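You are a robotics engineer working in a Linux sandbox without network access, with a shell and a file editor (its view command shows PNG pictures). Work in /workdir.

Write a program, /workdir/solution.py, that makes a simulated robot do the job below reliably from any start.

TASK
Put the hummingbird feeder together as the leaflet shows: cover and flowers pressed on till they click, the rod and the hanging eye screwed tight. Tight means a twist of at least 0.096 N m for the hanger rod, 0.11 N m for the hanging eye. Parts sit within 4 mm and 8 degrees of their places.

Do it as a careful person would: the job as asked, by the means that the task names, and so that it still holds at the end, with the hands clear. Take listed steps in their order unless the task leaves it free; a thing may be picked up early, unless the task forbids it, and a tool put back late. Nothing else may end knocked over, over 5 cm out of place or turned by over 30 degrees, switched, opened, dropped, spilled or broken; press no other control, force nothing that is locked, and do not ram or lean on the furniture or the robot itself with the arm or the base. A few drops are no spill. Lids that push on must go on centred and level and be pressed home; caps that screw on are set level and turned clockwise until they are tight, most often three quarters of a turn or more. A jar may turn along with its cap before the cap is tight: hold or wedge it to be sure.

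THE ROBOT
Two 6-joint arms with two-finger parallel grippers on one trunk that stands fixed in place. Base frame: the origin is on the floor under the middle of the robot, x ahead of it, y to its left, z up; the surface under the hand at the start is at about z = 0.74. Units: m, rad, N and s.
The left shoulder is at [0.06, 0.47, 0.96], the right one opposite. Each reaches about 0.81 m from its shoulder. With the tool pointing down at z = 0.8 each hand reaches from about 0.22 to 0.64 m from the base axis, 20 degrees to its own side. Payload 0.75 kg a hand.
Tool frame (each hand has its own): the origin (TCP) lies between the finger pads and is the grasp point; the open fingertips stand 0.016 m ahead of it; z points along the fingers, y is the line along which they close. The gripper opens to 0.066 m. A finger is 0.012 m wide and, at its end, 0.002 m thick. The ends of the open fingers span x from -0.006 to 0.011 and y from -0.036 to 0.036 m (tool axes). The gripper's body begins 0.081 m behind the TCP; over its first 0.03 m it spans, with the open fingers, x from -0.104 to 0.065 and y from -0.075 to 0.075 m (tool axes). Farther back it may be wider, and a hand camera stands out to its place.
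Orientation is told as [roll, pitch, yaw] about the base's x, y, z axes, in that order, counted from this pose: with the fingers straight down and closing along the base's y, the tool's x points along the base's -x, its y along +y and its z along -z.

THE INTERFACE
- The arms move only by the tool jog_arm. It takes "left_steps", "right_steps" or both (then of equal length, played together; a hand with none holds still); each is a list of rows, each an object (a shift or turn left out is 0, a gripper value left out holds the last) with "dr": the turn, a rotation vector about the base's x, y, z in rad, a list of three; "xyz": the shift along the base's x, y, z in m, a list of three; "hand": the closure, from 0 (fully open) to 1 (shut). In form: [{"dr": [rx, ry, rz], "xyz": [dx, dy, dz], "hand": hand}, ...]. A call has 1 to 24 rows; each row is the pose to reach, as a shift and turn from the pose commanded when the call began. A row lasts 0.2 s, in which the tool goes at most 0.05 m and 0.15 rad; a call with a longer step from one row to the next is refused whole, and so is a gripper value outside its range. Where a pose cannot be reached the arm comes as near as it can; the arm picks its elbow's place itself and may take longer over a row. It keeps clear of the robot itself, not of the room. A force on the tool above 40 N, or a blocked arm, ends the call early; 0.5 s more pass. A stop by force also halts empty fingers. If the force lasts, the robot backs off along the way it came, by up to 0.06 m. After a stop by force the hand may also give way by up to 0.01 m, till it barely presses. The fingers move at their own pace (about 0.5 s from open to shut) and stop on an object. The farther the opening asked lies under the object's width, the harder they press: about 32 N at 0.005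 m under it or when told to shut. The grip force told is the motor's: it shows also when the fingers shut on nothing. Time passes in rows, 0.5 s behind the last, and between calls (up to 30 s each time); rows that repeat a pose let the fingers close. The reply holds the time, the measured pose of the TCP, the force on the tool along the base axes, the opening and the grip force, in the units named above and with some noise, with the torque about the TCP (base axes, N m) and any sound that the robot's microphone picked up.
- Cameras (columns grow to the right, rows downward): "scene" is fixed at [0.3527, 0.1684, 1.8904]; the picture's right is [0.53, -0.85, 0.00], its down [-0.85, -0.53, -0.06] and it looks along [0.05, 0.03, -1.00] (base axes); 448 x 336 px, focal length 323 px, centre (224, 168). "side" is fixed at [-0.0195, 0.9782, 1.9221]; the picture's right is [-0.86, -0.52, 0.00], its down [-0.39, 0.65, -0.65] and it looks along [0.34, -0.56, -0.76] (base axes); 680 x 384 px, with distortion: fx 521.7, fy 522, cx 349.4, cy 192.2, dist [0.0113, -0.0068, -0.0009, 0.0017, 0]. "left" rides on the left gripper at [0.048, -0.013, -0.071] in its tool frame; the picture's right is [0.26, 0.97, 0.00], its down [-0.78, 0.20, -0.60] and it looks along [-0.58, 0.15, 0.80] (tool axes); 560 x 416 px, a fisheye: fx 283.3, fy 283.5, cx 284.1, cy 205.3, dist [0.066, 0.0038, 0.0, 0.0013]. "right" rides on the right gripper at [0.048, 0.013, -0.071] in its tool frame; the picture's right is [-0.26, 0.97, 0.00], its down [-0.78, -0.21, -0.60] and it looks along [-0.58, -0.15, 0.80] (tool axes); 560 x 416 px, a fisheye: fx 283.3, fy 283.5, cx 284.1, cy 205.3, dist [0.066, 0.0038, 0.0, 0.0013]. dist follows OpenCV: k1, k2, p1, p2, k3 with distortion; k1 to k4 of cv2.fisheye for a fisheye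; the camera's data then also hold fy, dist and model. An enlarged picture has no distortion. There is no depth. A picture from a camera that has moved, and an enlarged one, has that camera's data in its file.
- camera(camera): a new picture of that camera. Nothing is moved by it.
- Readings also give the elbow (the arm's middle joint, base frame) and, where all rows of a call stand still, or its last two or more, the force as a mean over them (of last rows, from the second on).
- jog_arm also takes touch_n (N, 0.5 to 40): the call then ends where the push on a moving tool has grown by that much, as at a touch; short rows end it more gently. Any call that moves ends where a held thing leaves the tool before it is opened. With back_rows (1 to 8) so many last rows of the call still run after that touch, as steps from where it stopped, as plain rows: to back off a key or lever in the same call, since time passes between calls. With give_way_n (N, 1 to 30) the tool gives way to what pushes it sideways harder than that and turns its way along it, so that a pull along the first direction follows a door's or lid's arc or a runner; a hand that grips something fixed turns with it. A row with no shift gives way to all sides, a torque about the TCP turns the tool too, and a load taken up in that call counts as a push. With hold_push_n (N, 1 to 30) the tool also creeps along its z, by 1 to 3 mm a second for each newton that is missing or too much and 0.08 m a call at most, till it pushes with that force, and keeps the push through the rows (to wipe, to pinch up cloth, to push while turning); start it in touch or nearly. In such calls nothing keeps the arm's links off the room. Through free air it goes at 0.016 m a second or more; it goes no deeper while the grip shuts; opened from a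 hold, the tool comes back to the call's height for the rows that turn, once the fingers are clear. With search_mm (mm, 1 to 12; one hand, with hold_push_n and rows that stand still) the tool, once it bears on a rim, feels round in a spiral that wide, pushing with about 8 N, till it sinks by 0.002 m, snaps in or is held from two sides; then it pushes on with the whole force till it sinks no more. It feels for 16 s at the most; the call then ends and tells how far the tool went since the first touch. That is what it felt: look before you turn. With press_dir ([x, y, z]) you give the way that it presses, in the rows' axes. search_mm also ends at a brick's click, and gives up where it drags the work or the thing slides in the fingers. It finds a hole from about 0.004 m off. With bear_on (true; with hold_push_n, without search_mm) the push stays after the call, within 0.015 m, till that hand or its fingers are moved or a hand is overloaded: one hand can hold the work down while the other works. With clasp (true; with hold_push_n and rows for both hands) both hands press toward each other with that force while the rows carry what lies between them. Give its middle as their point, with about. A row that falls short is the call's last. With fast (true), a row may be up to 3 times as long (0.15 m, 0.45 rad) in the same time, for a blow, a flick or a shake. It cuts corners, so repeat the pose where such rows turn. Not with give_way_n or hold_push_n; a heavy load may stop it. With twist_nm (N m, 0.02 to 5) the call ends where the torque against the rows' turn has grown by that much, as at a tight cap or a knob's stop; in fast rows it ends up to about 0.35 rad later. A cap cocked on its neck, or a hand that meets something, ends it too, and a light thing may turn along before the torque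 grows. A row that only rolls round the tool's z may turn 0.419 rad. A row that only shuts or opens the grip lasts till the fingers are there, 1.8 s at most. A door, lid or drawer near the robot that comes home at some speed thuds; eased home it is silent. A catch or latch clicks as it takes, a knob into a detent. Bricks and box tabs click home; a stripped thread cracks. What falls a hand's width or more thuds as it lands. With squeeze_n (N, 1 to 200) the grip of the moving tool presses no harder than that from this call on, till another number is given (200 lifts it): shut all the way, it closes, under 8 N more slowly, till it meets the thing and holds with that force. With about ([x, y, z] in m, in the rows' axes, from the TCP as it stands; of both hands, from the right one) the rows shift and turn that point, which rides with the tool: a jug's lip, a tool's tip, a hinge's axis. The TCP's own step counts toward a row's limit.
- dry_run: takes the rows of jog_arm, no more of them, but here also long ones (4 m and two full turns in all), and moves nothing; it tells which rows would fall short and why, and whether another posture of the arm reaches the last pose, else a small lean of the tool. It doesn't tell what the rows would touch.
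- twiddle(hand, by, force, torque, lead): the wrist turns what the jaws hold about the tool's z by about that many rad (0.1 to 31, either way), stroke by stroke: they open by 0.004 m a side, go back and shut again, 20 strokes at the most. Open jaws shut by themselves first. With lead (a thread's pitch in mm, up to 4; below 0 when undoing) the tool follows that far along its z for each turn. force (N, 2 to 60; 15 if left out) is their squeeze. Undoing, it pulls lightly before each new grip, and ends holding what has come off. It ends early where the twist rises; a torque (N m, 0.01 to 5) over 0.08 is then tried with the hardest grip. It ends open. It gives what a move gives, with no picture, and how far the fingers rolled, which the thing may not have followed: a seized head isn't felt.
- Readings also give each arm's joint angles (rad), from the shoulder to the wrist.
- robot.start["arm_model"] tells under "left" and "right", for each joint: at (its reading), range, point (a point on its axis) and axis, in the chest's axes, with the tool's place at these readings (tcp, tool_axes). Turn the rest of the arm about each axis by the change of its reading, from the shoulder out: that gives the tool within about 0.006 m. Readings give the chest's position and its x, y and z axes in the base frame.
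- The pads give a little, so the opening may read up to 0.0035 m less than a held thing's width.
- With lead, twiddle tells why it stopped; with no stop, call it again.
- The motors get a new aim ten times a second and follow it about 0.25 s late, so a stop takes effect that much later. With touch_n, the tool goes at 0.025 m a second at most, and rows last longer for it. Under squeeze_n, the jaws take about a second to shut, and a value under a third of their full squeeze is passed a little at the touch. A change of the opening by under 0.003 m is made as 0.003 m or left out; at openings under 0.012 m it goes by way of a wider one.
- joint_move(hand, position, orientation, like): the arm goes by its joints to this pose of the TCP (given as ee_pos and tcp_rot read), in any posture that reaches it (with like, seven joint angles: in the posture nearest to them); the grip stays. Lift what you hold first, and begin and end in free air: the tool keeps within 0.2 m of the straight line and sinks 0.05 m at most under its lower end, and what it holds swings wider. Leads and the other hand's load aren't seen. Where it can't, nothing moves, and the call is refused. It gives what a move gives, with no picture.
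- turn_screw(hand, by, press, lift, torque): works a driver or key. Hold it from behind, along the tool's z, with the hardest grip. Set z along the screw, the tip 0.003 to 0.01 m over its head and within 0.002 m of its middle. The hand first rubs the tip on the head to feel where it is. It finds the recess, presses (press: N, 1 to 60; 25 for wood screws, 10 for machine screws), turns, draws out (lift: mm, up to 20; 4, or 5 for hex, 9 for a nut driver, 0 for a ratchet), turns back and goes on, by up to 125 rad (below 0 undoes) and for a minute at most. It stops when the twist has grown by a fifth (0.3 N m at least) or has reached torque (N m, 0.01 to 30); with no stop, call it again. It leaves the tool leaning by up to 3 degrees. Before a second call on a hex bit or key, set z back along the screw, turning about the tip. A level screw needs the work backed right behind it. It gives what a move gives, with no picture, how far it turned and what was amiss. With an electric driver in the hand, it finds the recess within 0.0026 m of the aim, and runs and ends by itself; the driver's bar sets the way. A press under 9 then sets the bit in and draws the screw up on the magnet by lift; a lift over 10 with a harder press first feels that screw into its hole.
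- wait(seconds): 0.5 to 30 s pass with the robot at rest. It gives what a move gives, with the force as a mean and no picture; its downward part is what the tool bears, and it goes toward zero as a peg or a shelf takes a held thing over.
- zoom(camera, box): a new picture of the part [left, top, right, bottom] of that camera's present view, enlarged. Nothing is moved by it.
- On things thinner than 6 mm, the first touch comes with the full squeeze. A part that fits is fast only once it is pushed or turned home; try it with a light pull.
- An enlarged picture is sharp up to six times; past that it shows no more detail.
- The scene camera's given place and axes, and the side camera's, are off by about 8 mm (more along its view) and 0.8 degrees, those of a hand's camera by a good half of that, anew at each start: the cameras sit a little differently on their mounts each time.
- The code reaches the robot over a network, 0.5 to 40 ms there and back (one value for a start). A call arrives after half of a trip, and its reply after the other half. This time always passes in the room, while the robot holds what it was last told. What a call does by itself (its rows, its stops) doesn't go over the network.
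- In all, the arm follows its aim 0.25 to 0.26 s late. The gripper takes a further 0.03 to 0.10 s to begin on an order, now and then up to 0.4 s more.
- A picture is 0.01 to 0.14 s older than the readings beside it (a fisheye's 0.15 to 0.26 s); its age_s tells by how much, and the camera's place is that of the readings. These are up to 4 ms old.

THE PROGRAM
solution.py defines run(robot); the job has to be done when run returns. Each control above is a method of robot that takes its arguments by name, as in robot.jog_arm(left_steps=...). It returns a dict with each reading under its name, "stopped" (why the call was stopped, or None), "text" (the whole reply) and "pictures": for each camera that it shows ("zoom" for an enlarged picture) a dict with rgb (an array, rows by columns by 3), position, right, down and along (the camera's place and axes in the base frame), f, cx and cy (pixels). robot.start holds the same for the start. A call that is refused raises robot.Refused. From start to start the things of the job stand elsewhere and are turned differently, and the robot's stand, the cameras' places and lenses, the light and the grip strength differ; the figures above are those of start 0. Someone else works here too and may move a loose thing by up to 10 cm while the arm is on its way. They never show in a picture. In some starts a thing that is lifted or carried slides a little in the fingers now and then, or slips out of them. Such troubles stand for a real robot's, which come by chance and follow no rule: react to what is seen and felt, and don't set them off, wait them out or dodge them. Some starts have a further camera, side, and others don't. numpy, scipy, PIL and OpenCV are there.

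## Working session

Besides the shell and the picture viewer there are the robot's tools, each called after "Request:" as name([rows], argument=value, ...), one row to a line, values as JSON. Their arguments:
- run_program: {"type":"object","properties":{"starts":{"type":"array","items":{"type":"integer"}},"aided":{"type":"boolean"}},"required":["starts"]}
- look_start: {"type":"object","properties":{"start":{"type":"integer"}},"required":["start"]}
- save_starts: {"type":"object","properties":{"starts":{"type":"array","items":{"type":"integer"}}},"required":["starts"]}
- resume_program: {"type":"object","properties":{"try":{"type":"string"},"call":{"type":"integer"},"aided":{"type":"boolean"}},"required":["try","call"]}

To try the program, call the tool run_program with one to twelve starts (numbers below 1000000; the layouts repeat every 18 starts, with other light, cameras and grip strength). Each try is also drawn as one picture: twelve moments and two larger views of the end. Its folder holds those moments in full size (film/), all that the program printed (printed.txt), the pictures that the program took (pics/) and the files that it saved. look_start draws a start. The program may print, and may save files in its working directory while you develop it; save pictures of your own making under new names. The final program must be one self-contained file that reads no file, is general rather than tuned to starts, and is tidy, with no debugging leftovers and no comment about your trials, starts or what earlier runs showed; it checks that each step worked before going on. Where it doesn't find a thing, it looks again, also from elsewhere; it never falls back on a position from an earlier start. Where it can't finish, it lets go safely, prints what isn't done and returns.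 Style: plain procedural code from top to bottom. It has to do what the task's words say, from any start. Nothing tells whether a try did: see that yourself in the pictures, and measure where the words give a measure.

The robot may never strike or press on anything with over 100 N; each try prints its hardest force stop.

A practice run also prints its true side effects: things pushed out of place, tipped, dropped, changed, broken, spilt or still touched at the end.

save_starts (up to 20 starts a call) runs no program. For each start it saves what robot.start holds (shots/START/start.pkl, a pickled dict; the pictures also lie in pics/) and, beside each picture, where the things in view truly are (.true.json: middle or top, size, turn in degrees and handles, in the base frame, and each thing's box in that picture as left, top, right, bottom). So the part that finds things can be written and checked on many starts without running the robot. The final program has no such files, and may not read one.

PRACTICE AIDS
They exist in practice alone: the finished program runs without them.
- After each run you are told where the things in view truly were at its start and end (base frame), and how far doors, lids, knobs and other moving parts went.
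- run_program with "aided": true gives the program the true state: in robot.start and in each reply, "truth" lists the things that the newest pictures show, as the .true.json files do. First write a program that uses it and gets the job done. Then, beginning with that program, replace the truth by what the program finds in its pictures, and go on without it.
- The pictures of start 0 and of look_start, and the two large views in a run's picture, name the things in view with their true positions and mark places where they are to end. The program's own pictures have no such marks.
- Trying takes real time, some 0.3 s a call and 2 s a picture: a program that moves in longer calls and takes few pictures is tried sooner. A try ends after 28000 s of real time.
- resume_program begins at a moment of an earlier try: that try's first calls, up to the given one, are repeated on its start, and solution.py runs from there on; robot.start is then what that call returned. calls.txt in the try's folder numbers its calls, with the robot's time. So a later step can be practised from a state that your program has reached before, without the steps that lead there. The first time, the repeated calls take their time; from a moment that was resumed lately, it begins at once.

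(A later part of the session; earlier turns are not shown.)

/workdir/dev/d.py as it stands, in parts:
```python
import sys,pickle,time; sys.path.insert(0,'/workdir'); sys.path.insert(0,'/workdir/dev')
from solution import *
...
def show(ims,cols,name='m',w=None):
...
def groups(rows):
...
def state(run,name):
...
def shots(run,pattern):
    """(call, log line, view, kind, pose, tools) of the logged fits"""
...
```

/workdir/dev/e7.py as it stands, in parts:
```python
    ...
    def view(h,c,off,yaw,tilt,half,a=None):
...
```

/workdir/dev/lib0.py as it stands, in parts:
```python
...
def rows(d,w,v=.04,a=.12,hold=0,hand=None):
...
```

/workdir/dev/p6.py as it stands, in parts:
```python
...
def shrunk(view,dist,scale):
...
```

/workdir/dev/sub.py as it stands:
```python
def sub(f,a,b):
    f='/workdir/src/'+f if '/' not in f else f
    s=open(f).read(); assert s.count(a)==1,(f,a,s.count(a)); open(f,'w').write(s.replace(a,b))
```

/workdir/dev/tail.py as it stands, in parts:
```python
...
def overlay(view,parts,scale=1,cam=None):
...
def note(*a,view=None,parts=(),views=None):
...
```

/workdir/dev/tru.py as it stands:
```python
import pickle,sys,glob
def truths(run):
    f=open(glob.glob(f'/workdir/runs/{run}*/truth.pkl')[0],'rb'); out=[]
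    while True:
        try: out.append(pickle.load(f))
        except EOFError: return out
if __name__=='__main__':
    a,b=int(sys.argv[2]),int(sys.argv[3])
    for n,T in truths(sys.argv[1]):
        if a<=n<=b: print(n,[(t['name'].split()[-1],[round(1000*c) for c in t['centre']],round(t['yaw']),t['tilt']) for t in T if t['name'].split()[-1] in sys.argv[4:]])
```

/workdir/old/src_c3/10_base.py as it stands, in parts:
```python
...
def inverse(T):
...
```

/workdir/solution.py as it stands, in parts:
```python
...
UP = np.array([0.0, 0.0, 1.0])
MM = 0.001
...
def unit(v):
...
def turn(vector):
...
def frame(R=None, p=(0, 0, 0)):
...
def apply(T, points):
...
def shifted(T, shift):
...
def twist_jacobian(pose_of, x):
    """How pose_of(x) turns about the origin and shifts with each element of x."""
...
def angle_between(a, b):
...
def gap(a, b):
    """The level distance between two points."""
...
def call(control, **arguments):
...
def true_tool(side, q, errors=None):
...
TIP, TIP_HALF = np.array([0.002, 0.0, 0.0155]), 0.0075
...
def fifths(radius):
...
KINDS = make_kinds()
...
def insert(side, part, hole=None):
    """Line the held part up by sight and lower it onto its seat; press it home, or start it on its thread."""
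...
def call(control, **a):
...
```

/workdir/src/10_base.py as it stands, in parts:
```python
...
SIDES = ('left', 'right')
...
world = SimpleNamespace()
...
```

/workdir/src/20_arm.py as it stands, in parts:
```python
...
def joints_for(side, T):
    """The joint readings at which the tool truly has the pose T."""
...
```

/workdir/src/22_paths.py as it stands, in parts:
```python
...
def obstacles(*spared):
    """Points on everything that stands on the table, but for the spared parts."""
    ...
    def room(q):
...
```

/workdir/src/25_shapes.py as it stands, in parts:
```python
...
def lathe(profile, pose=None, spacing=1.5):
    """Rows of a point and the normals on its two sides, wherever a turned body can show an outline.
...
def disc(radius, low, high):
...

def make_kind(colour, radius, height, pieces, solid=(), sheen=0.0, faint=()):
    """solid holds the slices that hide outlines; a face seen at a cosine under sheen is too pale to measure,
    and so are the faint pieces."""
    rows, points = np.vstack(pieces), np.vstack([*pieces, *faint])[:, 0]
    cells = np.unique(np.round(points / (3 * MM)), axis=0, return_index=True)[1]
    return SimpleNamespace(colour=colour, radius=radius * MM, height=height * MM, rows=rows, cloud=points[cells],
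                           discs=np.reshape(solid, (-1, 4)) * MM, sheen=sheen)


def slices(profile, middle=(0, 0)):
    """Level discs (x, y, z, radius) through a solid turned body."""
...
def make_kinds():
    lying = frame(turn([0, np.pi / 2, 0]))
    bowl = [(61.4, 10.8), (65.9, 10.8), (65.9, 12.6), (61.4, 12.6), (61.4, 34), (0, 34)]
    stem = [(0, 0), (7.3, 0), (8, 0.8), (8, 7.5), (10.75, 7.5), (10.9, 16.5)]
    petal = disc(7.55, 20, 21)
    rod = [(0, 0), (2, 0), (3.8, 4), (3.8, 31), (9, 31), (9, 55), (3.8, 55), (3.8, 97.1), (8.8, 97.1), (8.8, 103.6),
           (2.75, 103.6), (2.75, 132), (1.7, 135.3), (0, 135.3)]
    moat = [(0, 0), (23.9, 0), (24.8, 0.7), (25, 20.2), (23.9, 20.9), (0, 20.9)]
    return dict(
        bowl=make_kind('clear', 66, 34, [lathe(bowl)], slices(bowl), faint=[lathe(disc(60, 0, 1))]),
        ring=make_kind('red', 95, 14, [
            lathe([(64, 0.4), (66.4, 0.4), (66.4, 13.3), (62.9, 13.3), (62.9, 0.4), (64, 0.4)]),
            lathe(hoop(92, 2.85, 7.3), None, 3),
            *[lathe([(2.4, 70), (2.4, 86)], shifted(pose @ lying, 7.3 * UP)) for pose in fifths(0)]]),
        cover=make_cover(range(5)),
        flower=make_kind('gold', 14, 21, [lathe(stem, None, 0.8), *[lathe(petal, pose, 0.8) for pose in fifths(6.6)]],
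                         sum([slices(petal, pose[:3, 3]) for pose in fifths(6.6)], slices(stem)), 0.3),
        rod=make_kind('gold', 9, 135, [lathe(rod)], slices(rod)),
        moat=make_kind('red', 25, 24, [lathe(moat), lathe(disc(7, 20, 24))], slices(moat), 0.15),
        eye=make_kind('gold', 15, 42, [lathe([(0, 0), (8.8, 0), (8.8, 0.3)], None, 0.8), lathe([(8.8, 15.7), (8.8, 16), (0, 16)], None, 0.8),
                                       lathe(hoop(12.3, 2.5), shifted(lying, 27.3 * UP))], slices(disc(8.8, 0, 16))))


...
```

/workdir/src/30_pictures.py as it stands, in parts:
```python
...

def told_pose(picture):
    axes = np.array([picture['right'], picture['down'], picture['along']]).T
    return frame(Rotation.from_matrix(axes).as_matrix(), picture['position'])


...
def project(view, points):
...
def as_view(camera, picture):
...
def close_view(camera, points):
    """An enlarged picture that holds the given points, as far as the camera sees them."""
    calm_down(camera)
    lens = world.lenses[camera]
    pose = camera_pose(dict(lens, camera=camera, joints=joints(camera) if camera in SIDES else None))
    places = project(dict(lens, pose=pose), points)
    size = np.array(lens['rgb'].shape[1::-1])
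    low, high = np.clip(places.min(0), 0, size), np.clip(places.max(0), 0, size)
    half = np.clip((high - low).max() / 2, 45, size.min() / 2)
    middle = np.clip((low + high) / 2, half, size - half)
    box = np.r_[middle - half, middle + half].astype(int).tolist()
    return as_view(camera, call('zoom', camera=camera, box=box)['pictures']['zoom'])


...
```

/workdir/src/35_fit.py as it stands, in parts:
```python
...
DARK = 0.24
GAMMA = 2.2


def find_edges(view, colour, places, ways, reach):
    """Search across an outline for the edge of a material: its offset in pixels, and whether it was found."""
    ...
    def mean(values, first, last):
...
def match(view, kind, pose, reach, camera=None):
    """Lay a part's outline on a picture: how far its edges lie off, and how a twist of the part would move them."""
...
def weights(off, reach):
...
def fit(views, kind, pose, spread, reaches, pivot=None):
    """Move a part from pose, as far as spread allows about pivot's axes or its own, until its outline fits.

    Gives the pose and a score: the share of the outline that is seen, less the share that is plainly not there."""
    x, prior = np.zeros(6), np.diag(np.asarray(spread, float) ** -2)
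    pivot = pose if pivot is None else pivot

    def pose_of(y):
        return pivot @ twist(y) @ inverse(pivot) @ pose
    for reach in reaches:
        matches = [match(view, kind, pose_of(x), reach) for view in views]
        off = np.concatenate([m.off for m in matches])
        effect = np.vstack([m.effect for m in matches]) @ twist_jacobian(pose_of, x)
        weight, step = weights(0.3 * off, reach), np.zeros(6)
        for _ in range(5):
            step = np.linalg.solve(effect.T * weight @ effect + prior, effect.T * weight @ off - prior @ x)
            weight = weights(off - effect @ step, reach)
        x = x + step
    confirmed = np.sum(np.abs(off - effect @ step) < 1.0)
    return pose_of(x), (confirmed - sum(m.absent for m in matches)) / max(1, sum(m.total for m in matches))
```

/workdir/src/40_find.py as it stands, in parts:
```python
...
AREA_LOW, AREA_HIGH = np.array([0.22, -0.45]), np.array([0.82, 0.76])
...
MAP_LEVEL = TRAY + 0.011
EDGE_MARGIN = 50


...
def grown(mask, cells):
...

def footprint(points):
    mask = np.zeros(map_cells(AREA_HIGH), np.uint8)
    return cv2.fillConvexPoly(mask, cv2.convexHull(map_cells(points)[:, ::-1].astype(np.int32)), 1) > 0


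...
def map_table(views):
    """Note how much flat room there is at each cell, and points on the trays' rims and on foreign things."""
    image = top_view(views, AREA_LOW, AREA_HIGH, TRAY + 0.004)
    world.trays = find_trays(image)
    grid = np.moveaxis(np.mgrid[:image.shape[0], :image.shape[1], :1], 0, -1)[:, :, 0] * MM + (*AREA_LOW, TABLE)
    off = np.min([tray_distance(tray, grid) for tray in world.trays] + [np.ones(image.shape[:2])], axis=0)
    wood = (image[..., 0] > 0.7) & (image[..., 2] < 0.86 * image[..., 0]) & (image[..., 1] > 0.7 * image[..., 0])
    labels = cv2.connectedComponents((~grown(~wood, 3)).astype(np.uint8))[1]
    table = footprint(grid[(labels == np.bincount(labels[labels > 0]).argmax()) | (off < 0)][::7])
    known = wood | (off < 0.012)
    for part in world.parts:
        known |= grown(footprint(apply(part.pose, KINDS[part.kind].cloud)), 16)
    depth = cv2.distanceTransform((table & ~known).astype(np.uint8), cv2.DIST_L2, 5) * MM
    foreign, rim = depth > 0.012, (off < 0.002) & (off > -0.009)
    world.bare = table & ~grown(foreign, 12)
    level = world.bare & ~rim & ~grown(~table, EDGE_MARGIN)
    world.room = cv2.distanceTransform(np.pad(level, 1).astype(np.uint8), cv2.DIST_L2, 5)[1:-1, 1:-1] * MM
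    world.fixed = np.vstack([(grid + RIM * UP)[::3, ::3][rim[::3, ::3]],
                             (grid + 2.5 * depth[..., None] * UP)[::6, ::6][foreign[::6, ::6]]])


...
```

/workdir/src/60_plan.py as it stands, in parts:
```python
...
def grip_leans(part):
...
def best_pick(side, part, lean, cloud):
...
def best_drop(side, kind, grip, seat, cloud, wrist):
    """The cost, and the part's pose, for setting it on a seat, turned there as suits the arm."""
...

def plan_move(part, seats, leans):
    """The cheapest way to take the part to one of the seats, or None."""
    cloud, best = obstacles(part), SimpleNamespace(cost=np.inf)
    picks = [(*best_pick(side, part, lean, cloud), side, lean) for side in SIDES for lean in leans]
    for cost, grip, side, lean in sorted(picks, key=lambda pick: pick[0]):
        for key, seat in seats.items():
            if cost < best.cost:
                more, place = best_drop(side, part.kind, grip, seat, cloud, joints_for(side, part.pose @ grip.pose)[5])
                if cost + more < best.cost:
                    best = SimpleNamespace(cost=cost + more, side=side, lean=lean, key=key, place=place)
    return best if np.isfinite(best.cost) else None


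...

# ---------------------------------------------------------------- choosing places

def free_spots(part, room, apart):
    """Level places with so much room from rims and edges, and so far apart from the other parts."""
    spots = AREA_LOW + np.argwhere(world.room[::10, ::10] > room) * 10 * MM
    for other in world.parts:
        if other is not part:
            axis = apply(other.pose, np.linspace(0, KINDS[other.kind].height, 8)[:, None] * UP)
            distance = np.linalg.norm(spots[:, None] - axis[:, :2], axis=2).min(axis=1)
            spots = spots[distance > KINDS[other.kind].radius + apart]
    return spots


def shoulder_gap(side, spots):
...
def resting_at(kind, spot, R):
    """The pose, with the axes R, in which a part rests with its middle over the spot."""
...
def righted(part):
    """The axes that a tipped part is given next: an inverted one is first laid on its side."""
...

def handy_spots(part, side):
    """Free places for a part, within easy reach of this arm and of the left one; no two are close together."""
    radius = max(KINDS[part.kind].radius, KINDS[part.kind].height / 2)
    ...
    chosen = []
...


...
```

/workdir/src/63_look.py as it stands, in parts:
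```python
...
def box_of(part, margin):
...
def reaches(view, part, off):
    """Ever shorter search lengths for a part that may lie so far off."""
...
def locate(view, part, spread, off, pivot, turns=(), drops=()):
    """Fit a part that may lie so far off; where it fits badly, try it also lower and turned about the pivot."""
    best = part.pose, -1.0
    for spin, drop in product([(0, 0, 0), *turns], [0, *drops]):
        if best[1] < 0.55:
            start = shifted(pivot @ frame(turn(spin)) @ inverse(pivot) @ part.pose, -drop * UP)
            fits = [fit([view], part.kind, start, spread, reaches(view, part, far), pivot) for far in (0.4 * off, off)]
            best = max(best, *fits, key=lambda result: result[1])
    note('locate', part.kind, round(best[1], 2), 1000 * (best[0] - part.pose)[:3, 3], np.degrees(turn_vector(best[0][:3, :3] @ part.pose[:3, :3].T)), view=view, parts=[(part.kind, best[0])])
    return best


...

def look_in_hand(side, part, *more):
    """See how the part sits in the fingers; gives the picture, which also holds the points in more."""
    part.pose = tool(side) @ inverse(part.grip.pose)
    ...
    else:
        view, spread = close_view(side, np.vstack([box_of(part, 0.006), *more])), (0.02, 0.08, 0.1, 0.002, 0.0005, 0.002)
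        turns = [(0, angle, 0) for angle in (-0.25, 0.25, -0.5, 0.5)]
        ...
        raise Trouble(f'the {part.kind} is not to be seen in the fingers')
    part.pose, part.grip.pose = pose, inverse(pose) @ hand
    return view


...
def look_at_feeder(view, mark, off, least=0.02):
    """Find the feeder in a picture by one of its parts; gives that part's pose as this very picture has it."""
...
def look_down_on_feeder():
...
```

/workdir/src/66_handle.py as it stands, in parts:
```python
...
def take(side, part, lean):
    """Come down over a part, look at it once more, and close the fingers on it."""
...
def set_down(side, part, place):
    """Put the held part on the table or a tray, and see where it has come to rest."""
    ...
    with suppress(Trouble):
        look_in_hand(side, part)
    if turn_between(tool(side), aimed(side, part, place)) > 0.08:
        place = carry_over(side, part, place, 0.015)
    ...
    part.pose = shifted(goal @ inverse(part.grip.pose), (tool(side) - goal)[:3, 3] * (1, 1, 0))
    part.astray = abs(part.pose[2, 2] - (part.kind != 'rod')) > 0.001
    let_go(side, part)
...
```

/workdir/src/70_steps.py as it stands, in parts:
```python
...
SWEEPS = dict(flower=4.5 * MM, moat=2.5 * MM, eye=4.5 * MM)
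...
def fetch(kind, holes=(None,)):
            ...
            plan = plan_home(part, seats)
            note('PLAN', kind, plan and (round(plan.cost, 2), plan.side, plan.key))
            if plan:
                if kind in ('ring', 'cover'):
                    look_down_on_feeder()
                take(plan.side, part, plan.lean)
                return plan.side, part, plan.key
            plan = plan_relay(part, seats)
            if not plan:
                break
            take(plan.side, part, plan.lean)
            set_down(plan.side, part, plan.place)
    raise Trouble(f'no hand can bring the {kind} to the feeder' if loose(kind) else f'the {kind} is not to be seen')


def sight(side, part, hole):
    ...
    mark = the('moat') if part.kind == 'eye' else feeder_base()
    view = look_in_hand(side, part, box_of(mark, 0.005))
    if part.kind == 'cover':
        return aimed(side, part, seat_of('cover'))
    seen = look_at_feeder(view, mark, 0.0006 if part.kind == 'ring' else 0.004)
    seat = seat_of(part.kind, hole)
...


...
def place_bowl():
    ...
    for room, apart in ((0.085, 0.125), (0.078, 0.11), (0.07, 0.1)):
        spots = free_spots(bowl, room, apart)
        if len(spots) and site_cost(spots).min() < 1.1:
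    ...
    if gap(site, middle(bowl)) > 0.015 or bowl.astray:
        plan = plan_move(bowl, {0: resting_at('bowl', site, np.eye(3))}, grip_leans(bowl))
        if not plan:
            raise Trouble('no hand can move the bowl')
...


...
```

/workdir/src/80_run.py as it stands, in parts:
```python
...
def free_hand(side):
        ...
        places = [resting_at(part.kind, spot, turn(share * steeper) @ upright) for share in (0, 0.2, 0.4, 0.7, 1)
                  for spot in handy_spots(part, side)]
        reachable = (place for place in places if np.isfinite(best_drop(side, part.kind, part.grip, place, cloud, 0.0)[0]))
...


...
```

```bash
cd /workdir; cp -r src old/src_d1; cat > /tmp/e.py <<'EOF'
import sys; sys.path.insert(0,'/workdir/dev')
from sub import sub
sub('30_pictures.py','''    """An enlarged picture that holds the given points, as far as the camera sees them."""''',
'''    """An enlarged picture that holds the given points, as far as the camera sees them, no finer than is of use."""''')
sub('30_pictures.py','''    return as_view(camera, call('zoom', camera=camera, box=box)['pictures']['zoom'])
''','''    view = as_view(camera, call('zoom', camera=camera, box=box)['pictures']['zoom'])
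    scale = min(1.0, np.linalg.norm(np.mean(points, axis=0) - pose[:3, 3]) / view['f'] / FINEST)
    view['rgb'] = cv2.resize(view['rgb'], None, fx=scale, fy=scale, interpolation=cv2.INTER_AREA)
    return view | {key: view[key] * scale for key in ('f', 'fy', 'cx', 'cy') if key in view}
''')
sub('30_pictures.py','''def told_pose(picture):''','''FINEST = 0.22 * MM


def told_pose(picture):''')
sub('35_fit.py','''GAMMA = 2.2
''','''GAMMA = 2.2
# by how many pixels a whole outline may seem too wide or too narrow
SWELL = 0.5
''')
sub('35_fit.py','''np.diag(np.asarray(spread, float) ** -2)
    pivot''','''np.diag(np.r_[spread, SWELL] ** -2)
    pivot''')
sub('35_fit.py','''        effect = np.vstack([m.effect for m in matches]) @ twist_jacobian(pose_of, x)
        weight, step = weights(0.3 * off, reach), np.zeros(6)
        for _ in range(5):
            step = np.linalg.solve(effect.T * weight @ effect + prior, effect.T * weight @ off - prior @ x)
            weight = weights(off - effect @ step, reach)
        x = x + step
''','''        effect = np.c_[np.vstack([m.effect for m in matches]) @ twist_jacobian(pose_of, x), np.ones(len(off))]
        weight = weights(0.3 * off, reach)
        for _ in range(5):
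            step = np.linalg.solve(effect.T * weight @ effect + prior, effect.T * weight @ off - prior[:, :6] @ x)
            weight = weights(off - effect @ step, reach)
        x = x + step[:6]
''')
EOF
python3 /tmp/e.py; ./build.sh tail full; python3 --version
cat > dev/p7.py <<'EOF'
from d import *
from tru import truths
from p6 import shrunk
import solution as S
def cases():
  for run in ('045_start2','045_start5','046_start2','046_start5','046_start6'):
    state(run,'03'); TT=dict(truths(run))
    Sh=shots(run,'locate|hand|feeder')
    for a,b in zip(Sh,Sh[1:]):
        if a[3]=='flower' and b[3]=='cover' and a[0]==b[0] and a[0] in TT:
            T=TT[a[0]]; fl=apply(a[4],(0,0,.0105))
            tf=min([t for t in T if 'flower' in t['name']],key=lambda t:np.linalg.norm(t['centre']-fl)); tc=[t for t in T if 'cover' in t['name']][0]
            if tf['tilt']>2: continue
            C=frame(turn(UP*np.radians(tc['yaw']-90)),tc['centre'])
            th=min([apply(C,f[:3,3]) for f in fifths(.044)],key=lambda p:gap(p,fl))
            h=min([apply(b[4],f[:3,3]+.0135*UP) for f in fifths(.044)],key=lambda p:gap(p,fl))
            true=frame(turn(UP*np.arctan2(a[4][1,0],a[4][0,0])),tf['centre']+(h-th)-.0105*UP)
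            v=a[2]; v=shrunk(v,np.linalg.norm(fl-v['pose'][:3,3]),4.5)
            yield run,a[0],v,true,true_tool(v['camera'],v['joints'])
if __name__=='__main__':
    rng=np.random.default_rng(0); res={}
    for run,n,v,true,hand in cases():
        cam=v['pose'][:3,3]; fw=unit((true[:3,3]-cam)*(1,1,0)); B=np.array([fw,np.cross(UP,fw),UP])*1000
        ray=np.degrees(angle_between(true[:3,3]-cam,-UP))
        piv=hand@frame(None,.7*TIP); start=shifted(true,hand[:3,:3]@(rng.normal(size=3)*(.0007,.0002,.0007)))
        line=f'{run[2:]} {n} ray {ray:.0f} sc {v["f"]/np.linalg.norm(true[:3,3]-cam)/1000:.1f}'
        for name,swell,sheen,spread in (('old',.01,.3,(.02,.08,.1,.002,.0005,.002)),('swell',.5,.3,(.015,.025,.05,.001,.0004,.001)),('both',.5,0,(.015,.025,.05,.001,.0004,.001)),('tight',.5,0,(.007,.01,.05,.0005,.0003,.0005))):
            S.SWELL=swell; K=KINDS['flower']; K.sheen=np.where(K.rows[:,0,2]<.019,.3,sheen)
            pose,s=fit([v],'flower',start,spread,(7,5,3,3,2,2),piv)
            e=B@(pose-true)[:3,3]; t=np.degrees(np.arccos(pose[2,2]))
            res.setdefault(name,[]).append((ray,*e,t,s))
    for name,r in res.items():
        r=np.array(r)
        for lo,hi in ((0,22),(22,42),(42,52),(52,90)):
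            q=r[(r[:,0]>lo)&(r[:,0]<=hi)]
            print(name,lo,len(q),'med',np.median(q[:,1:],0).round(2),'sd',q[:,1:].std(0).round(2))
EOF
cd dev; python3 p7.py
```

```text
Python 3.13.15
old 0 12 med [-0.34 -0.05  0.62  0.74  0.51] sd [0.37 0.91 0.49 1.58 0.26]
old 22 26 med [ 0.47 -0.1   0.5   0.69  0.75] sd [0.66 0.44 0.76 0.95 0.21]
old 42 5 med [0.62 0.38 0.69 1.12 0.59] sd [0.16 0.38 0.16 0.9  0.22]
old 52 6 med [ 1.44  0.21 -0.21  1.58  0.48] sd [1.1  0.38 0.55 1.28 0.13]
swell 0 12 med [-0.13 -0.01  0.13  0.19  0.47] sd [0.27 0.43 0.44 0.65 0.29]
swell 22 26 med [ 0.45 -0.09  0.33  0.47  0.73] sd [0.44 0.41 0.55 0.43 0.25]
swell 42 5 med [0.69 0.05 0.47 0.77 0.63] sd [0.32 0.49 0.67 0.17 0.32]
swell 52 6 med [ 0.66  0.32 -0.09  1.17  0.37] sd [0.63 0.84 0.39 0.74 0.23]
both 0 12 med [-0.07 -0.01  0.23  0.18  0.46] sd [0.29 0.4  0.42 0.74 0.17]
both 22 26 med [ 0.37 -0.06  0.31  0.48  0.65] sd [0.42 0.39 0.55 0.45 0.24]
both 42 5 med [0.73 0.42 0.58 0.8  0.61] sd [0.55 0.53 0.28 0.5  0.21]
both 52 6 med [ 0.31  0.44 -0.06  1.02  0.21] sd [0.68 0.53 0.41 0.24 0.22]
tight 0 12 med [ 0.01 -0.06 -0.07  0.2   0.42] sd [0.27 0.38 0.51 0.78 0.18]
tight 22 26 med [ 0.5  -0.04  0.21  0.2   0.63] sd [0.43 0.35 0.56 0.15 0.24]
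tight 42 5 med [0.85 0.47 0.45 0.45 0.59] sd [0.55 0.59 0.69 0.68 0.27]
tight 52 6 med [0.17 0.47 0.1  1.13 0.18] sd [0.7  0.82 0.48 0.81 0.19]
```

```bash
cd /workdir/dev; cat > p8.py <<'EOF'
from p7 import *
ims=[]; rows=[]
for run,n,v,true,hand in cases():
    cam=v['pose'][:3,3]; ray=np.degrees(angle_between(true[:3,3]-cam,-UP))
    piv=hand@frame(None,.7*TIP)
    pose,s=max((fit([v],'flower',true@frame(turn(UP*a)),(.015,.025,.15,.001,.001,.001),(7,5,3,3,2,2),piv) for a in (-.3,0,.3)),key=lambda r:r[1])
    if s>.5: rows.append(('flower',match(v,'flower',pose,3)))
    if (run,n) in (('046_start2',311),('046_start6',280),('046_start2',556),('046_start5',533),('046_start5',639),('046_start2',580)):
        im=overlay(v,[P('flower',pose)],3); c=(project(v,apply(pose,(0,0,.012)))*3).astype(int)
        im=np.pad(im,((300,300),(300,300),(0,0))); ims.append(im[c[1]+70:c[1]+530,c[0]+70:c[0]+530]); print(run,n,round(ray),s)
show(ims,3); groups(rows)
EOF
python3 p8.py
```

```text
046_start2 311 30 0.6907216494845361
046_start2 556 58 0.3728813559322034
046_start2 580 53 0.29069767441860467
046_start5 533 6 0.7567567567567568
046_start5 639 36 0.7070707070707071
046_start6 280 41 0.8735632183908046
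('flower', 'petal', np.float64(20.0), 14.0) 61 px 0.20 mm 0.06 mad 0.52 sc 3.4
('flower', 'petal', np.float64(21.0), 12.0) 289 px -0.24 mm -0.09 mad 0.28 sc 2.7
('flower', 'petal', np.float64(21.0), 12.5) 153 px -0.02 mm -0.01 mad 0.21 sc 2.7
('flower', 'petal', np.float64(21.0), 13.0) 308 px 0.04 mm 0.01 mad 0.21 sc 2.7
('flower', 'petal', np.float64(21.0), 13.5) 263 px 0.09 mm 0.03 mad 0.21 sc 2.7
('flower', 'petal', np.float64(21.0), 14.0) 675 px 0.10 mm 0.04 mad 0.23 sc 2.7
('flower', np.float64(10.7), np.float64(7.5)) 108 px -0.14 mm -0.04 mad 0.33 sc 3.2
('flower', np.float64(10.8), np.float64(7.5)) 105 px -0.01 mm -0.00 mad 0.35 sc 3.2
('flower', np.float64(8.0), np.float64(0.8)) 398 px 0.01 mm 0.00 mad 0.33 sc 2.8
```

View /workdir/pics/m.png

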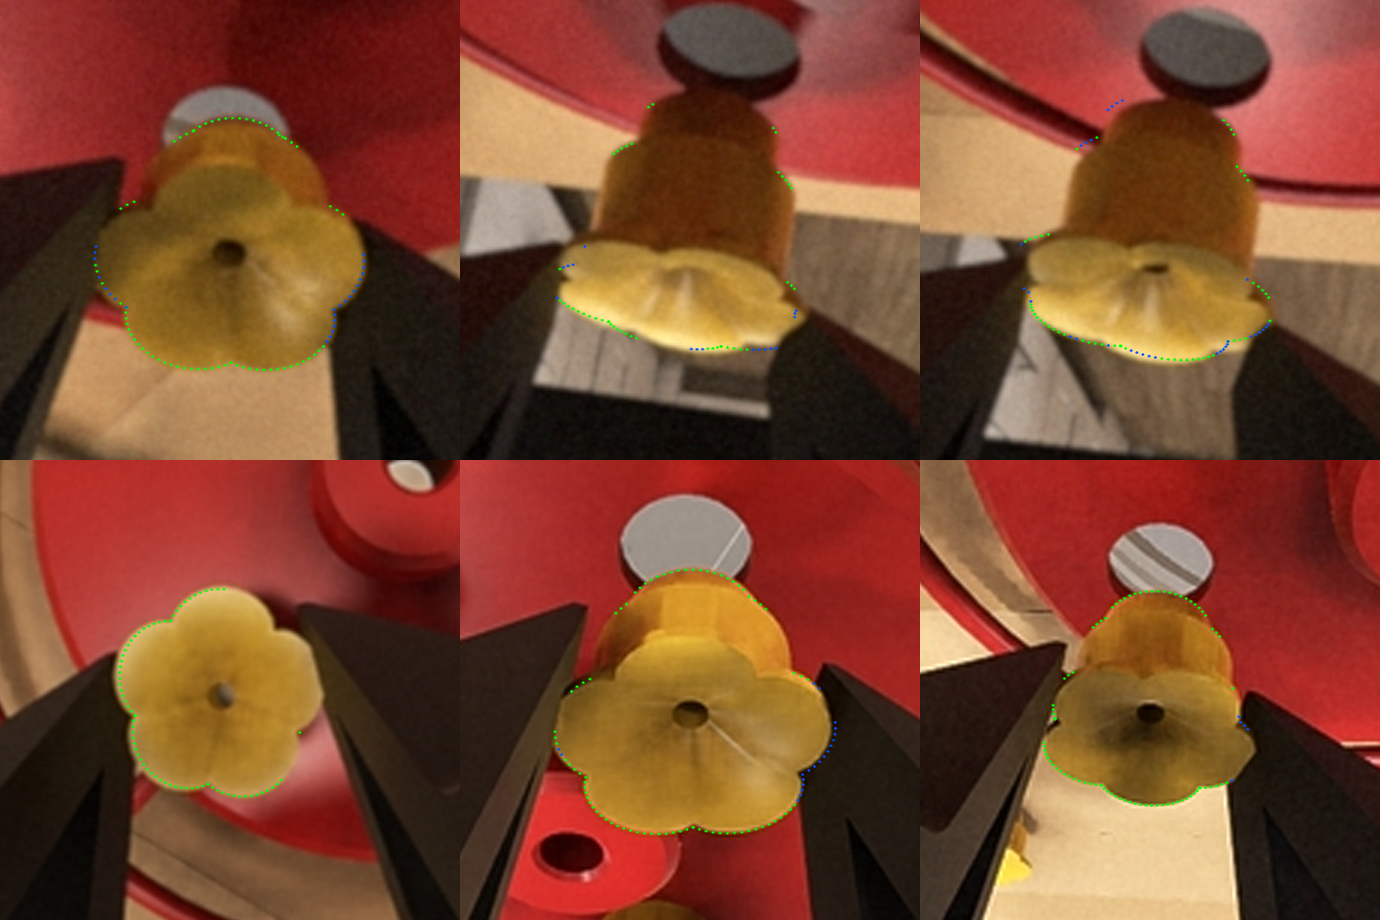

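```bash
cd /workdir; grep -h -A1 "PLAN" runs/046*/log.txt | grep -v "^--\|locate" | paste - - | sed -e 's/np.float64//g; s/  */ /g' | awk '{$1="";print}' | cut -c1-110; grep -h "SITE" runs/04[3-6]*/log.txt | cut -c1-80;  grep -h clock runs/046_start6/log.txt
```

```text
 PLAN ring ((0.2), 'left', None) [201] PLAN cover ((1.77), 'right', None)
 PLAN cover ((1.75), 'right', None) [287] PLAN flower ((0.6), 'left', 3)
 TAKE flower left 10 [486.31 35.77 750.51] upright [336] PLAN flower ((0.36), 'left', 4)
 TAKE flower left 10 [363.49 -31.92 754.49] upright [383] PLAN flower ((0.79), 'left', 1)
 TAKE flower left 20 [363.61 -93.92 754.49] upright [539] PLAN flower ((3.34), 'left', 1)
 TAKE flower left 45 [637.71 28.43 750.47] upright [626] PLAN flower ((0.26), 'left', 1)
 TAKE flower left 0.0 [461.52 460.85 754.46] upright [670] PLAN flower ((1.11), 'right', 2)
 TAKE flower right -30 [ 363.74 -155.75 754.49] upright [707] PLAN flower ((0.27), 'left', 0)
 TAKE flower left 0.0 [473.36 522.65 754.46] upright [866] PLAN flower ((0.27), 'left', 0)
 TAKE flower left 0.0 [465.91 470.69 754.76] upright [910] PLAN rod ((2.09), 'left', None)
 TAKE rod left -50 [605.02 487.76 753.05] lying [1050] PLAN moat ((3.36), 'right', None)
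 TAKE moat right 50 [ 572.62 -297.32 751.97] upright [1113] PLAN eye None
 TAKE eye right 0.0 [ 422.13 -218.72 765.01] upright [1136] PLAN eye None
 PLAN ring ((0.23), 'left', None) [189] PLAN cover ((1.13), 'right', None)
 PLAN flower ((0.37), 'left', 3) [242] TAKE flower left 10 [389.81 -26.43 750.5 ] upright
 PLAN flower ((0.79), 'right', 2) [283] TAKE flower right -20 [ 362.75 -106.62 754.48] upright
 PLAN flower ((0.7), 'right', 2) [472] TAKE flower right -20 [367.07 -95.61 754.48] upright
 PLAN flower ((1.15), 'right', 1) [516] TAKE flower right -30 [ 425.17 -123.92 754.47] upright
 PLAN flower ((1.74), 'right', 4) [553] TAKE flower right -40 [ 363.11 -168.99 754.47] upright
 PLAN flower ((0.37), 'left', 0) [620] TAKE flower left 10 [351.51 -27.54 750.64] upright
 PLAN flower ((1.75), 'right', 4) [659] TAKE flower right -40 [ 363.3 -230.99 754.48] upright
 PLAN flower ((0.41), 'left', 4) [727] TAKE flower left 10 [350.64 -27.75 750.94] upright
 PLAN rod ((2.07), 'left', None) [768] TAKE rod left -50 [618.37 418.78 752.99] lying
 PLAN moat ((1.44), 'right', None) [906] TAKE moat right -40 [ 570.92 -275.67 755.92] upright
 PLAN eye None [959] TAKE eye right 0.0 [ 421.88 -293.16 765.01] upright
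 PLAN eye None [150] PLAN ring ((0.17), 'left', None)
 PLAN cover ((2.65), 'right', None) [254] PLAN flower ((1.11), 'left', 3)
 TAKE flower left 20 [534.19 25.87 750.5 ] upright [313] PLAN flower ((1.76), 'left', 1)
 TAKE flower left -30 [611.04 56.92 750.49] upright [358] PLAN flower ((0.61), 'left', 4)
 TAKE flower left 20 [408.5 -48.88 754.48] upright [394] PLAN flower ((1.12), 'left', 1)
 TAKE flower left 30 [ 414.61 -111. 754.47] upright [430] PLAN flower ((0.28), 'left', 0)
 TAKE flower left 0.0 [463.49 457.29 754.5 ] upright [465] PLAN flower ((1.78), 'right', 2)
 TAKE flower right -40 [ 420.4 -172.51 754.48] upright [511] PLAN flower ((0.69), 'left', 2)
 TAKE flower left 20 [410.84 -48.2 754.49] upright [549] PLAN rod ((2.29), 'left', None)
 TAKE rod left -50 [654.14 416.3 752.94] lying [696] PLAN moat ((3.51), 'right', None)
 TAKE moat right 50 [ 639.19 -234.86 755.93] upright [743] PLAN moat ((0.42), 'left', None)
 TAKE moat left 20 [423.08 -59.11 755.95] upright [793] PLAN eye None
 TAKE eye right 0.0 [ 484.11 -230.05 765. ] upright [841] PLAN eye None
 TAKE eye right 0.0 [ 484.26 -230.39 764.34] upright [866] PLAN eye None
[114] SITE [0.41 0.16] 0.085 0.7207426794633435
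[169] SITE [0.41 0.16] 0.085 0.7207426794633435
[219] SITE [0.41 0.16] 0.085 0.7207426794633435
[269] SITE [0.41 0.16] 0.085 0.7207426794633435
[321] SITE [0.41 0.16] 0.085 0.7207426794633435
[374] SITE [0.41 0.16] 0.085 0.7207426794633435
[424] SITE [0.41 0.16] 0.085 0.7207426794633435
[475] SITE [0.41 0.16] 0.085 0.7207426794633435
[528] SITE [0.41 0.16] 0.085 0.7207426794633435
[109] SITE [0.42 0.11] 0.085 0.6826419266350405
[178] SITE [0.42 0.11] 0.085 0.6826419266350405
[242] SITE [0.42 0.11] 0.085 0.6826419266350405
[293] SITE [0.42 0.11] 0.085 0.6826419266350405
[344] SITE [0.42 0.11] 0.085 0.6826419266350405
[361] SITE [0.42 0.11] 0.085 0.6826419266350405
[416] SITE [0.42 0.11] 0.085 0.6826419266350405
[480] SITE [0.42 0.11] 0.085 0.6826419266350405
[544] SITE [0.42 0.11] 0.085 0.6826419266350405
[114] SITE [0.41 0.16] 0.085 0.7207426794633435
[109] SITE [0.42 0.11] 0.085 0.6826419266350405
[114] SITE [0.41 0.16] 0.085 0.7207426794633435
[109] SITE [0.42 0.11] 0.085 0.6826419266350405
[127] SITE [0.42 0.11] 0.085 0.6826419266350405
[114] SITE [0.46 0.16] 0.085 0.7460657142638307
[0] clock 0 0 0
[106] clock 210 24 173
[139] clock 259 28 209
[193] clock 351 34 281
[237] clock 444 39 350
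[301] clock 561 47 440
[382] clock 716 63 563
[418] clock 784 70 620
[454] clock 850 76 670
[537] clock 1012 85 791
[684] clock 1398 91 1072
[783] clock 1544 100 1213
```

```bash
cd /workdir; cat > /tmp/e.py <<'EOF'
import sys; sys.path.insert(0,'/workdir/dev')
from sub import sub
# shapes
sub('25_shapes.py','''def make_kind(colour, radius, height, pieces, solid=(), sheen=0.0, faint=()):
    """solid holds the slices that hide outlines; a face seen at a cosine under sheen is too pale to measure,
    and so are the faint pieces."""
    rows, points = np.vstack(pieces), np.vstack([*pieces, *faint])[:, 0]
''','''def make_kind(colour, radius, height, pieces, solid=(), sheen=0.0, thin=(), faint=()):
    """solid holds the slices that hide outlines. A face seen at a cosine under sheen is too pale to measure, which
    does not matter on the thin pieces; the faint pieces are never measured."""
    rows, points = np.vstack([*pieces, *thin]), np.vstack([*pieces, *thin, *faint])[:, 0]
    sheen = sheen * (np.arange(len(rows)) < sum(map(len, pieces)))
''')
sub('25_shapes.py','''[lathe(stem, None, 0.8), *[lathe(petal, pose, 0.8) for pose in fifths(6.6)]],
                         sum([slices(petal, pose[:3, 3]) for pose in fifths(6.6)], slices(stem)), 0.3),''',
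'''[lathe(stem, None, 0.8)],
                         sum([slices(petal, pose[:3, 3]) for pose in fifths(6.6)], slices(stem)), 0.3,
                         thin=[lathe(petal, pose, 0.8) for pose in fifths(6.6)]),''')
sub('25_shapes.py','petal = disc(7.55, 20, 21)','petal = disc(7.6, 20.2, 21)')
# locate
sub('63_look.py','''    """Fit a part that may lie so far off; where it fits badly, try it also lower and turned about the pivot."""
    best = part.pose, -1.0
    for spin, drop in product([(0, 0, 0), *turns], [0, *drops]):
        if best[1] < 0.55:
            start = shifted(pivot @ frame(turn(spin)) @ inverse(pivot) @ part.pose, -drop * UP)
            fits = [fit([view], part.kind, start, spread, reaches(view, part, far), pivot) for far in (0.4 * off, off)]
            best = max(best, *fits, key=lambda result: result[1])
    note('locate', part.kind, round(best[1], 2),''','''    """Fit a part that may lie so far off; take it to lie lower or turned about the pivot only if that fits plainly better."""
    def fitted(start, freedom):
        return max((fit([view], part.kind, start, freedom * np.array(spread), reaches(view, part, far), pivot)
                    for far in (0.4 * off, off)), key=lambda result: result[1])
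    best = first = fitted(part.pose, 1)
    for spin, drop in product([(0, 0, 0), *turns], [0, *drops]):
        if best[1] < 0.65:
            other = fitted(shifted(pivot @ frame(turn(spin)) @ inverse(pivot) @ part.pose, -drop * UP), 2.5)
            best = other if other[1] > max(best[1], first[1] + 0.15) else best
    note('locate', part.kind, round(first[1], 2), round(best[1], 2),''')
sub('63_look.py','''def look_in_hand(side, part, *more):
    """See how the part sits in the fingers; gives the picture, which also holds the points in more."""''','''def look_in_hand(side, part):
    """See how the part sits in the fingers."""''')
sub('63_look.py','''close_view(side, np.vstack([box_of(part, 0.006), *more])), (0.02, 0.08, 0.1, 0.002, 0.0005, 0.002)''',
'''close_view(side, box_of(part, 0.012)), (0.015, 0.025, 0.05, 0.001, 0.0004, 0.001)''')
sub('63_look.py','''    part.pose, part.grip.pose = pose, inverse(pose) @ hand
    return view
''','''    part.pose, part.grip.pose = pose, inverse(pose) @ hand
''')
sub('70_steps.py','''    view = look_in_hand(side, part, box_of(mark, 0.005))
''','''    look_in_hand(side, part)
''')
sub('70_steps.py','''look_at_feeder(view, mark, 0.0006''','''look_at_feeder(close_view(side, box_of(mark, 0.008)), mark, 0.0006''')
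# table edge
sub('40_find.py','''EDGE_MARGIN = 50
''','')
sub('40_find.py','''    level = world.bare & ~rim & ~grown(~table, EDGE_MARGIN)
    world.room = cv2.distanceTransform(np.pad(level, 1).astype(np.uint8), cv2.DIST_L2, 5)[1:-1, 1:-1] * MM
''','''    world.room, world.inland = depth_within(world.bare & ~rim), depth_within(table)
''')
sub('40_find.py','''    depth = cv2.distanceTransform((table & ~known).astype(np.uint8), cv2.DIST_L2, 5) * MM
''','''    depth = depth_within(table & ~known)
''')
sub('40_find.py','''def footprint(points):''','''def depth_within(mask):
    return cv2.distanceTransform(np.pad(mask, 1).astype(np.uint8), cv2.DIST_L2, 5)[1:-1, 1:-1] * MM


def footprint(points):''')
sub('40_find.py','''    """Note how much flat room there is at each cell, and points on the trays' rims and on foreign things."""''',
'''    """Note each cell's flat room and distance from the table's edge, and points on trays' rims and foreign things."""''')
sub('60_plan.py','''def free_spots(part, room, apart):
    """Level places with so much room from rims and edges, and so far apart from the other parts."""
    spots = AREA_LOW + np.argwhere(world.room[::10, ::10] > room) * 10 * MM
''','''def free_spots(part, room, inland, apart):
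    """Level places with so much room, so far from the table's edge, and so far apart from the other parts."""
    spots = AREA_LOW + np.argwhere(((world.room > room) & (world.inland > inland))[::10, ::10]) * 10 * MM
''')
sub('80_run.py','free_spots(bowl, room, apart)','free_spots(bowl, room, room + 0.05, apart)')
s=open('/workdir/src/60_plan.py').read()
a=s.index('def plan_move'); b=s.index('# ---------------------------------------------------------------- choosing places')
s=s[:a]+'''def picks_of(part, leans):
    """The best grip of each hand with each lean, the cheapest first."""
    cloud = obstacles(part)
    return sorted(((*best_pick(side, part, lean, cloud), side, lean) for side in SIDES for lean in leans),
                  key=lambda pick: pick[0])


def plan_move(part, picks, seats, care=1):
    """The cheapest way to take the part to one of the seats, with so much care for the posture there."""
    cloud, best = obstacles(part), SimpleNamespace(cost=np.inf)
    for (cost, grip, side, lean), (key, seat) in product(picks, seats.items()):
        if cost < best.cost:
            more, place = best_drop(side, part.kind, grip, seat, cloud, joints_for(side, part.pose @ grip.pose)[5])
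            if cost + care * more < best.cost:
                best = SimpleNamespace(cost=cost + care * more, side=side, lean=lean, key=key, place=place)
    return best


def plan_home(part, seats):
    """The plan for taking a part straight to the feeder; the eye has to be held from right above to be turned."""
    return plan_move(part, picks_of(part, [lean for lean in grip_leans(part) if lean == 0 or part.kind != 'eye']), seats, 2)


'''+s[b:]
a=s.index('def handy_spots')
s=s[:a]+'''def handy_spots(part, sides, count):
    """So many free places for a part, within easy reach of these arms; no two are close together."""
    radius = KINDS[part.kind].height / 2 if part.kind == 'rod' else KINDS[part.kind].radius
    spots = free_spots(part, radius + 0.008, radius + 0.035, radius + 0.03)
    chosen = []
    for spot in spots[np.argsort(np.max([np.abs(shoulder_gap(side, spots) - 0.42) for side in sides], axis=0))]:
        if len(chosen) < count and all(gap(spot, other) > 0.025 for other in chosen):
            chosen.append(spot)
    return chosen


def plan_relay(part, seats, limit):
    """The plan for first putting a part down elsewhere, righted if it can be, if the whole way then costs under limit.

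    A place from which no hand can bring it home counts as the better, the nearer it is to the left arm."""
    start, best = part.pose, None
    spots = handy_spots(part, SIDES, 12) + handy_spots(part, ['left'], 3) + handy_spots(part, ['right'], 2 * part.astray)
    ways = [(righted(part), grip_leans(part))] + [(start[:3, :3], [None])] * part.astray
    for axes, leans in ways:
        picks = [] if best else picks_of(part, leans)
        for spot in spots:
            plan = plan_move(part, picks, {0: resting_at(part.kind, spot, axes)})
            if plan.cost + 0.3 < limit:
                part.pose = plan.place
                cost = plan.cost + min(plan_home(part, seats).cost, 10 + 10 * shoulder_gap('left', spot))
                part.pose = start
                if cost < limit:
                    best, limit = plan, cost
    return best
'''
open('/workdir/src/60_plan.py','w').write(s)
sub('70_steps.py','''            note('PLAN', kind, plan and (round(plan.cost, 2), plan.side, plan.key))
            if plan:
                if kind in ('ring', 'cover'):
                    look_down_on_feeder()
                take(plan.side, part, plan.lean)
                return plan.side, part, plan.key
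            plan = plan_relay(part, seats)
            if not plan:
                break
            take(plan.side, part, plan.lean)
            set_down(plan.side, part, plan.place)
''','''            relay = (kind in SWEEPS or plan.cost == np.inf) and plan_relay(part, seats, plan.cost - 0.5)
            note('PLAN', kind, round(plan.cost, 2), getattr(plan, 'side', ''), relay and (round(relay.cost, 2), relay.side, relay.place[:2, 3]))
            if relay:
                take(relay.side, part, relay.lean)
                set_down(relay.side, part, relay.place)
            elif plan.cost == np.inf:
                break
            else:
                if kind in ('ring', 'cover'):
                    look_down_on_feeder()
                take(plan.side, part, plan.lean)
                return plan.side, part, plan.key
''')
sub('80_run.py','''        plan = plan_move(bowl, {0: resting_at('bowl', site, np.eye(3))}, grip_leans(bowl))
        if not plan:''','''        plan = plan_move(bowl, picks_of(bowl, grip_leans(bowl)), {0: resting_at('bowl', site, np.eye(3))})
        if plan.cost == np.inf:''')
sub('80_run.py','handy_spots(part, side)]','handy_spots(part, {\'left\', side}, 16)]')
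sub('66_handle.py','part.astray = abs(part.pose[2, 2] - (part.kind != \'rod\')) > 0.001','part.astray = bool(abs(part.pose[2, 2] - (part.kind != \'rod\')) > 0.001)')
EOF
python3 /tmp/e.py; ./build.sh tail full; grep -n "def insert" -A26 src/70_steps.py | head -5; ./lg.sh 046_start2 383 425 | cut -c1-130
```

```text
82:def insert(side, part, hole=None):
83-    """Line the held part up by sight and lower it onto its seat; press it home, or start it on its thread."""
84-    mouth, rest = np.array(SEATS[part.kind][1:]) * MM
85-    for attempt in range(8):
86-        goal = shifted(line_up(side, part, hole), (attempt > 1) * 0.0012 * heading(2.4 * attempt))
[383] feeder shift [2.13 0.15 0. ]
[383] PLAN flower (np.float64(0.79), 'left', 1)
[383] TAKE flower left 20 [363.61 -93.92 754.49] upright
[388] locate flower 0.68 [0.05 0.21 0. ] [ 0.01 -0.01 0.39] v0388_33
[392] lower 12.2 [-1.14 1.37 -2.76] [0.8, -0.6, 2.7]
[393] lower 1.4 [-2.16 2.97 -5.65] [-1.4, 4.1, 2.9]
[396] grip [ 0.49 1.11 -1.85] 0.0253 0.0263
[403] locate flower 0.25 [ 1.15 -0.34 -1. ] [0.3 1.45 0.85] v0403_34
[403] locate cover 0.45 [2.45 0.06 0.47] [ 0.4 0.21 -1.01] v0403_35
[403] miss [-1.32 0.27 17.98] 1.3013930857489358
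[405] lower 12.5 [-0.35 -1.88 -0.14] [-8.0, 6.3, 1.8]
[406] lower 4.3 [-1.28 -0.47 3.09] [-9.7, 8.1, 6.0]
[407] lower 7.1 [ 0.34 -1.55 6.88] [-7.5, 6.2, 14.4]
[407] z [ 0.34 -1.55 5.88] False
[411] locate flower 0.35 [-1.37 -0.13 -3.13] [-0.22 -0.23 1.07] v0411_36
[411] locate cover 0.47 [ 1.91 -1.27 0.66] [0.28 0.31 0.22] v0411_37
[411] miss [-4.02 1.31 15.18] 0.43111742442008477
[413] lower 10.4 [ 0.31 -0.14 0.41] [-6.5, 6.2, 4.1]
[414] lower 4.4 [ 0.51 -0.42 4.19] [1.3, -0.5, 16.7]
[415] press 10 {} [-0. -0.09 0.09] None [-2.8, 2.0, 9.5] []
[416] press 17 {} [-0. 0.04 -0.14] None [4.0, -2.9, 20.9] []
[417] press 24 {} [-0.9 0.15 -0.35] None [4.3, -3.3, 24.0] []
[418] press 30 {} [-4.37 1.92 -8.88] None [4.1, -3.7, 28.3] []
[419] press 1 {} [ 0.08 -0.32 0.42] None [-8.6, 6.9, 3.9] []
[419] z [-4.69 1.28 -5.67] False
[423] locate flower 0.33 [-1.43 0.76 -4.8 ] [ 4.49 11.15 1.04] v0423_38
[423] locate cover 0.48 [ 3.47 -1.23 0.15] [0.35 0.45 0.28] v0423_39
[423] miss [ 3.21 0.73 15.52] 11.59248869005863Traceback (most recent call last):
  File "/tmp/e.py", line 75, in <module>
    sub('80_run.py','free_spots(bowl, room, apart)','free_spots(bowl, room, room + 0.05, apart)')
    ~~~^^^^^^^^^^^^^^^^^^^^^^^^^^^^^^^^^^^^^^^^^^^^^^^^^^^^^^^^^^^^^^^^^^^^^^^^^^^^^^^^^^^^^^^^^^
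  File "/workdir/dev/sub.py", line 3, in sub
    s=open(f).read(); assert s.count(a)==1,(f,a,s.count(a)); open(f,'w').write(s.replace(a,b))
                             ^^^^^^^^^^^^^
AssertionError: ('/workdir/src/80_run.py', 'free_spots(bowl, room, apart)', 0)
```

```bash
cd /workdir; python3 - <<'EOF'
s=open('/tmp/e.py').read()
a=s.index("sub('80_run.py','free_spots")
s="import sys; sys.path.insert(0,'/workdir/dev')\nfrom sub import sub\n"+s[a:].replace("sub('80_run.py','free_spots","sub('70_steps.py','free_spots").replace("sub('80_run.py','''        plan = plan_move(bowl","sub('70_steps.py','''        plan = plan_move(bowl").replace("sub('80_run.py','handy","sub('70_steps.py','handy")
open('/tmp/e2.py','w').write(s)
EOF
grep -c "def place_bowl\|def free_hand" src/70_steps.py src/80_run.py
```

```text
src/70_steps.py:1
src/80_run.py:1
```

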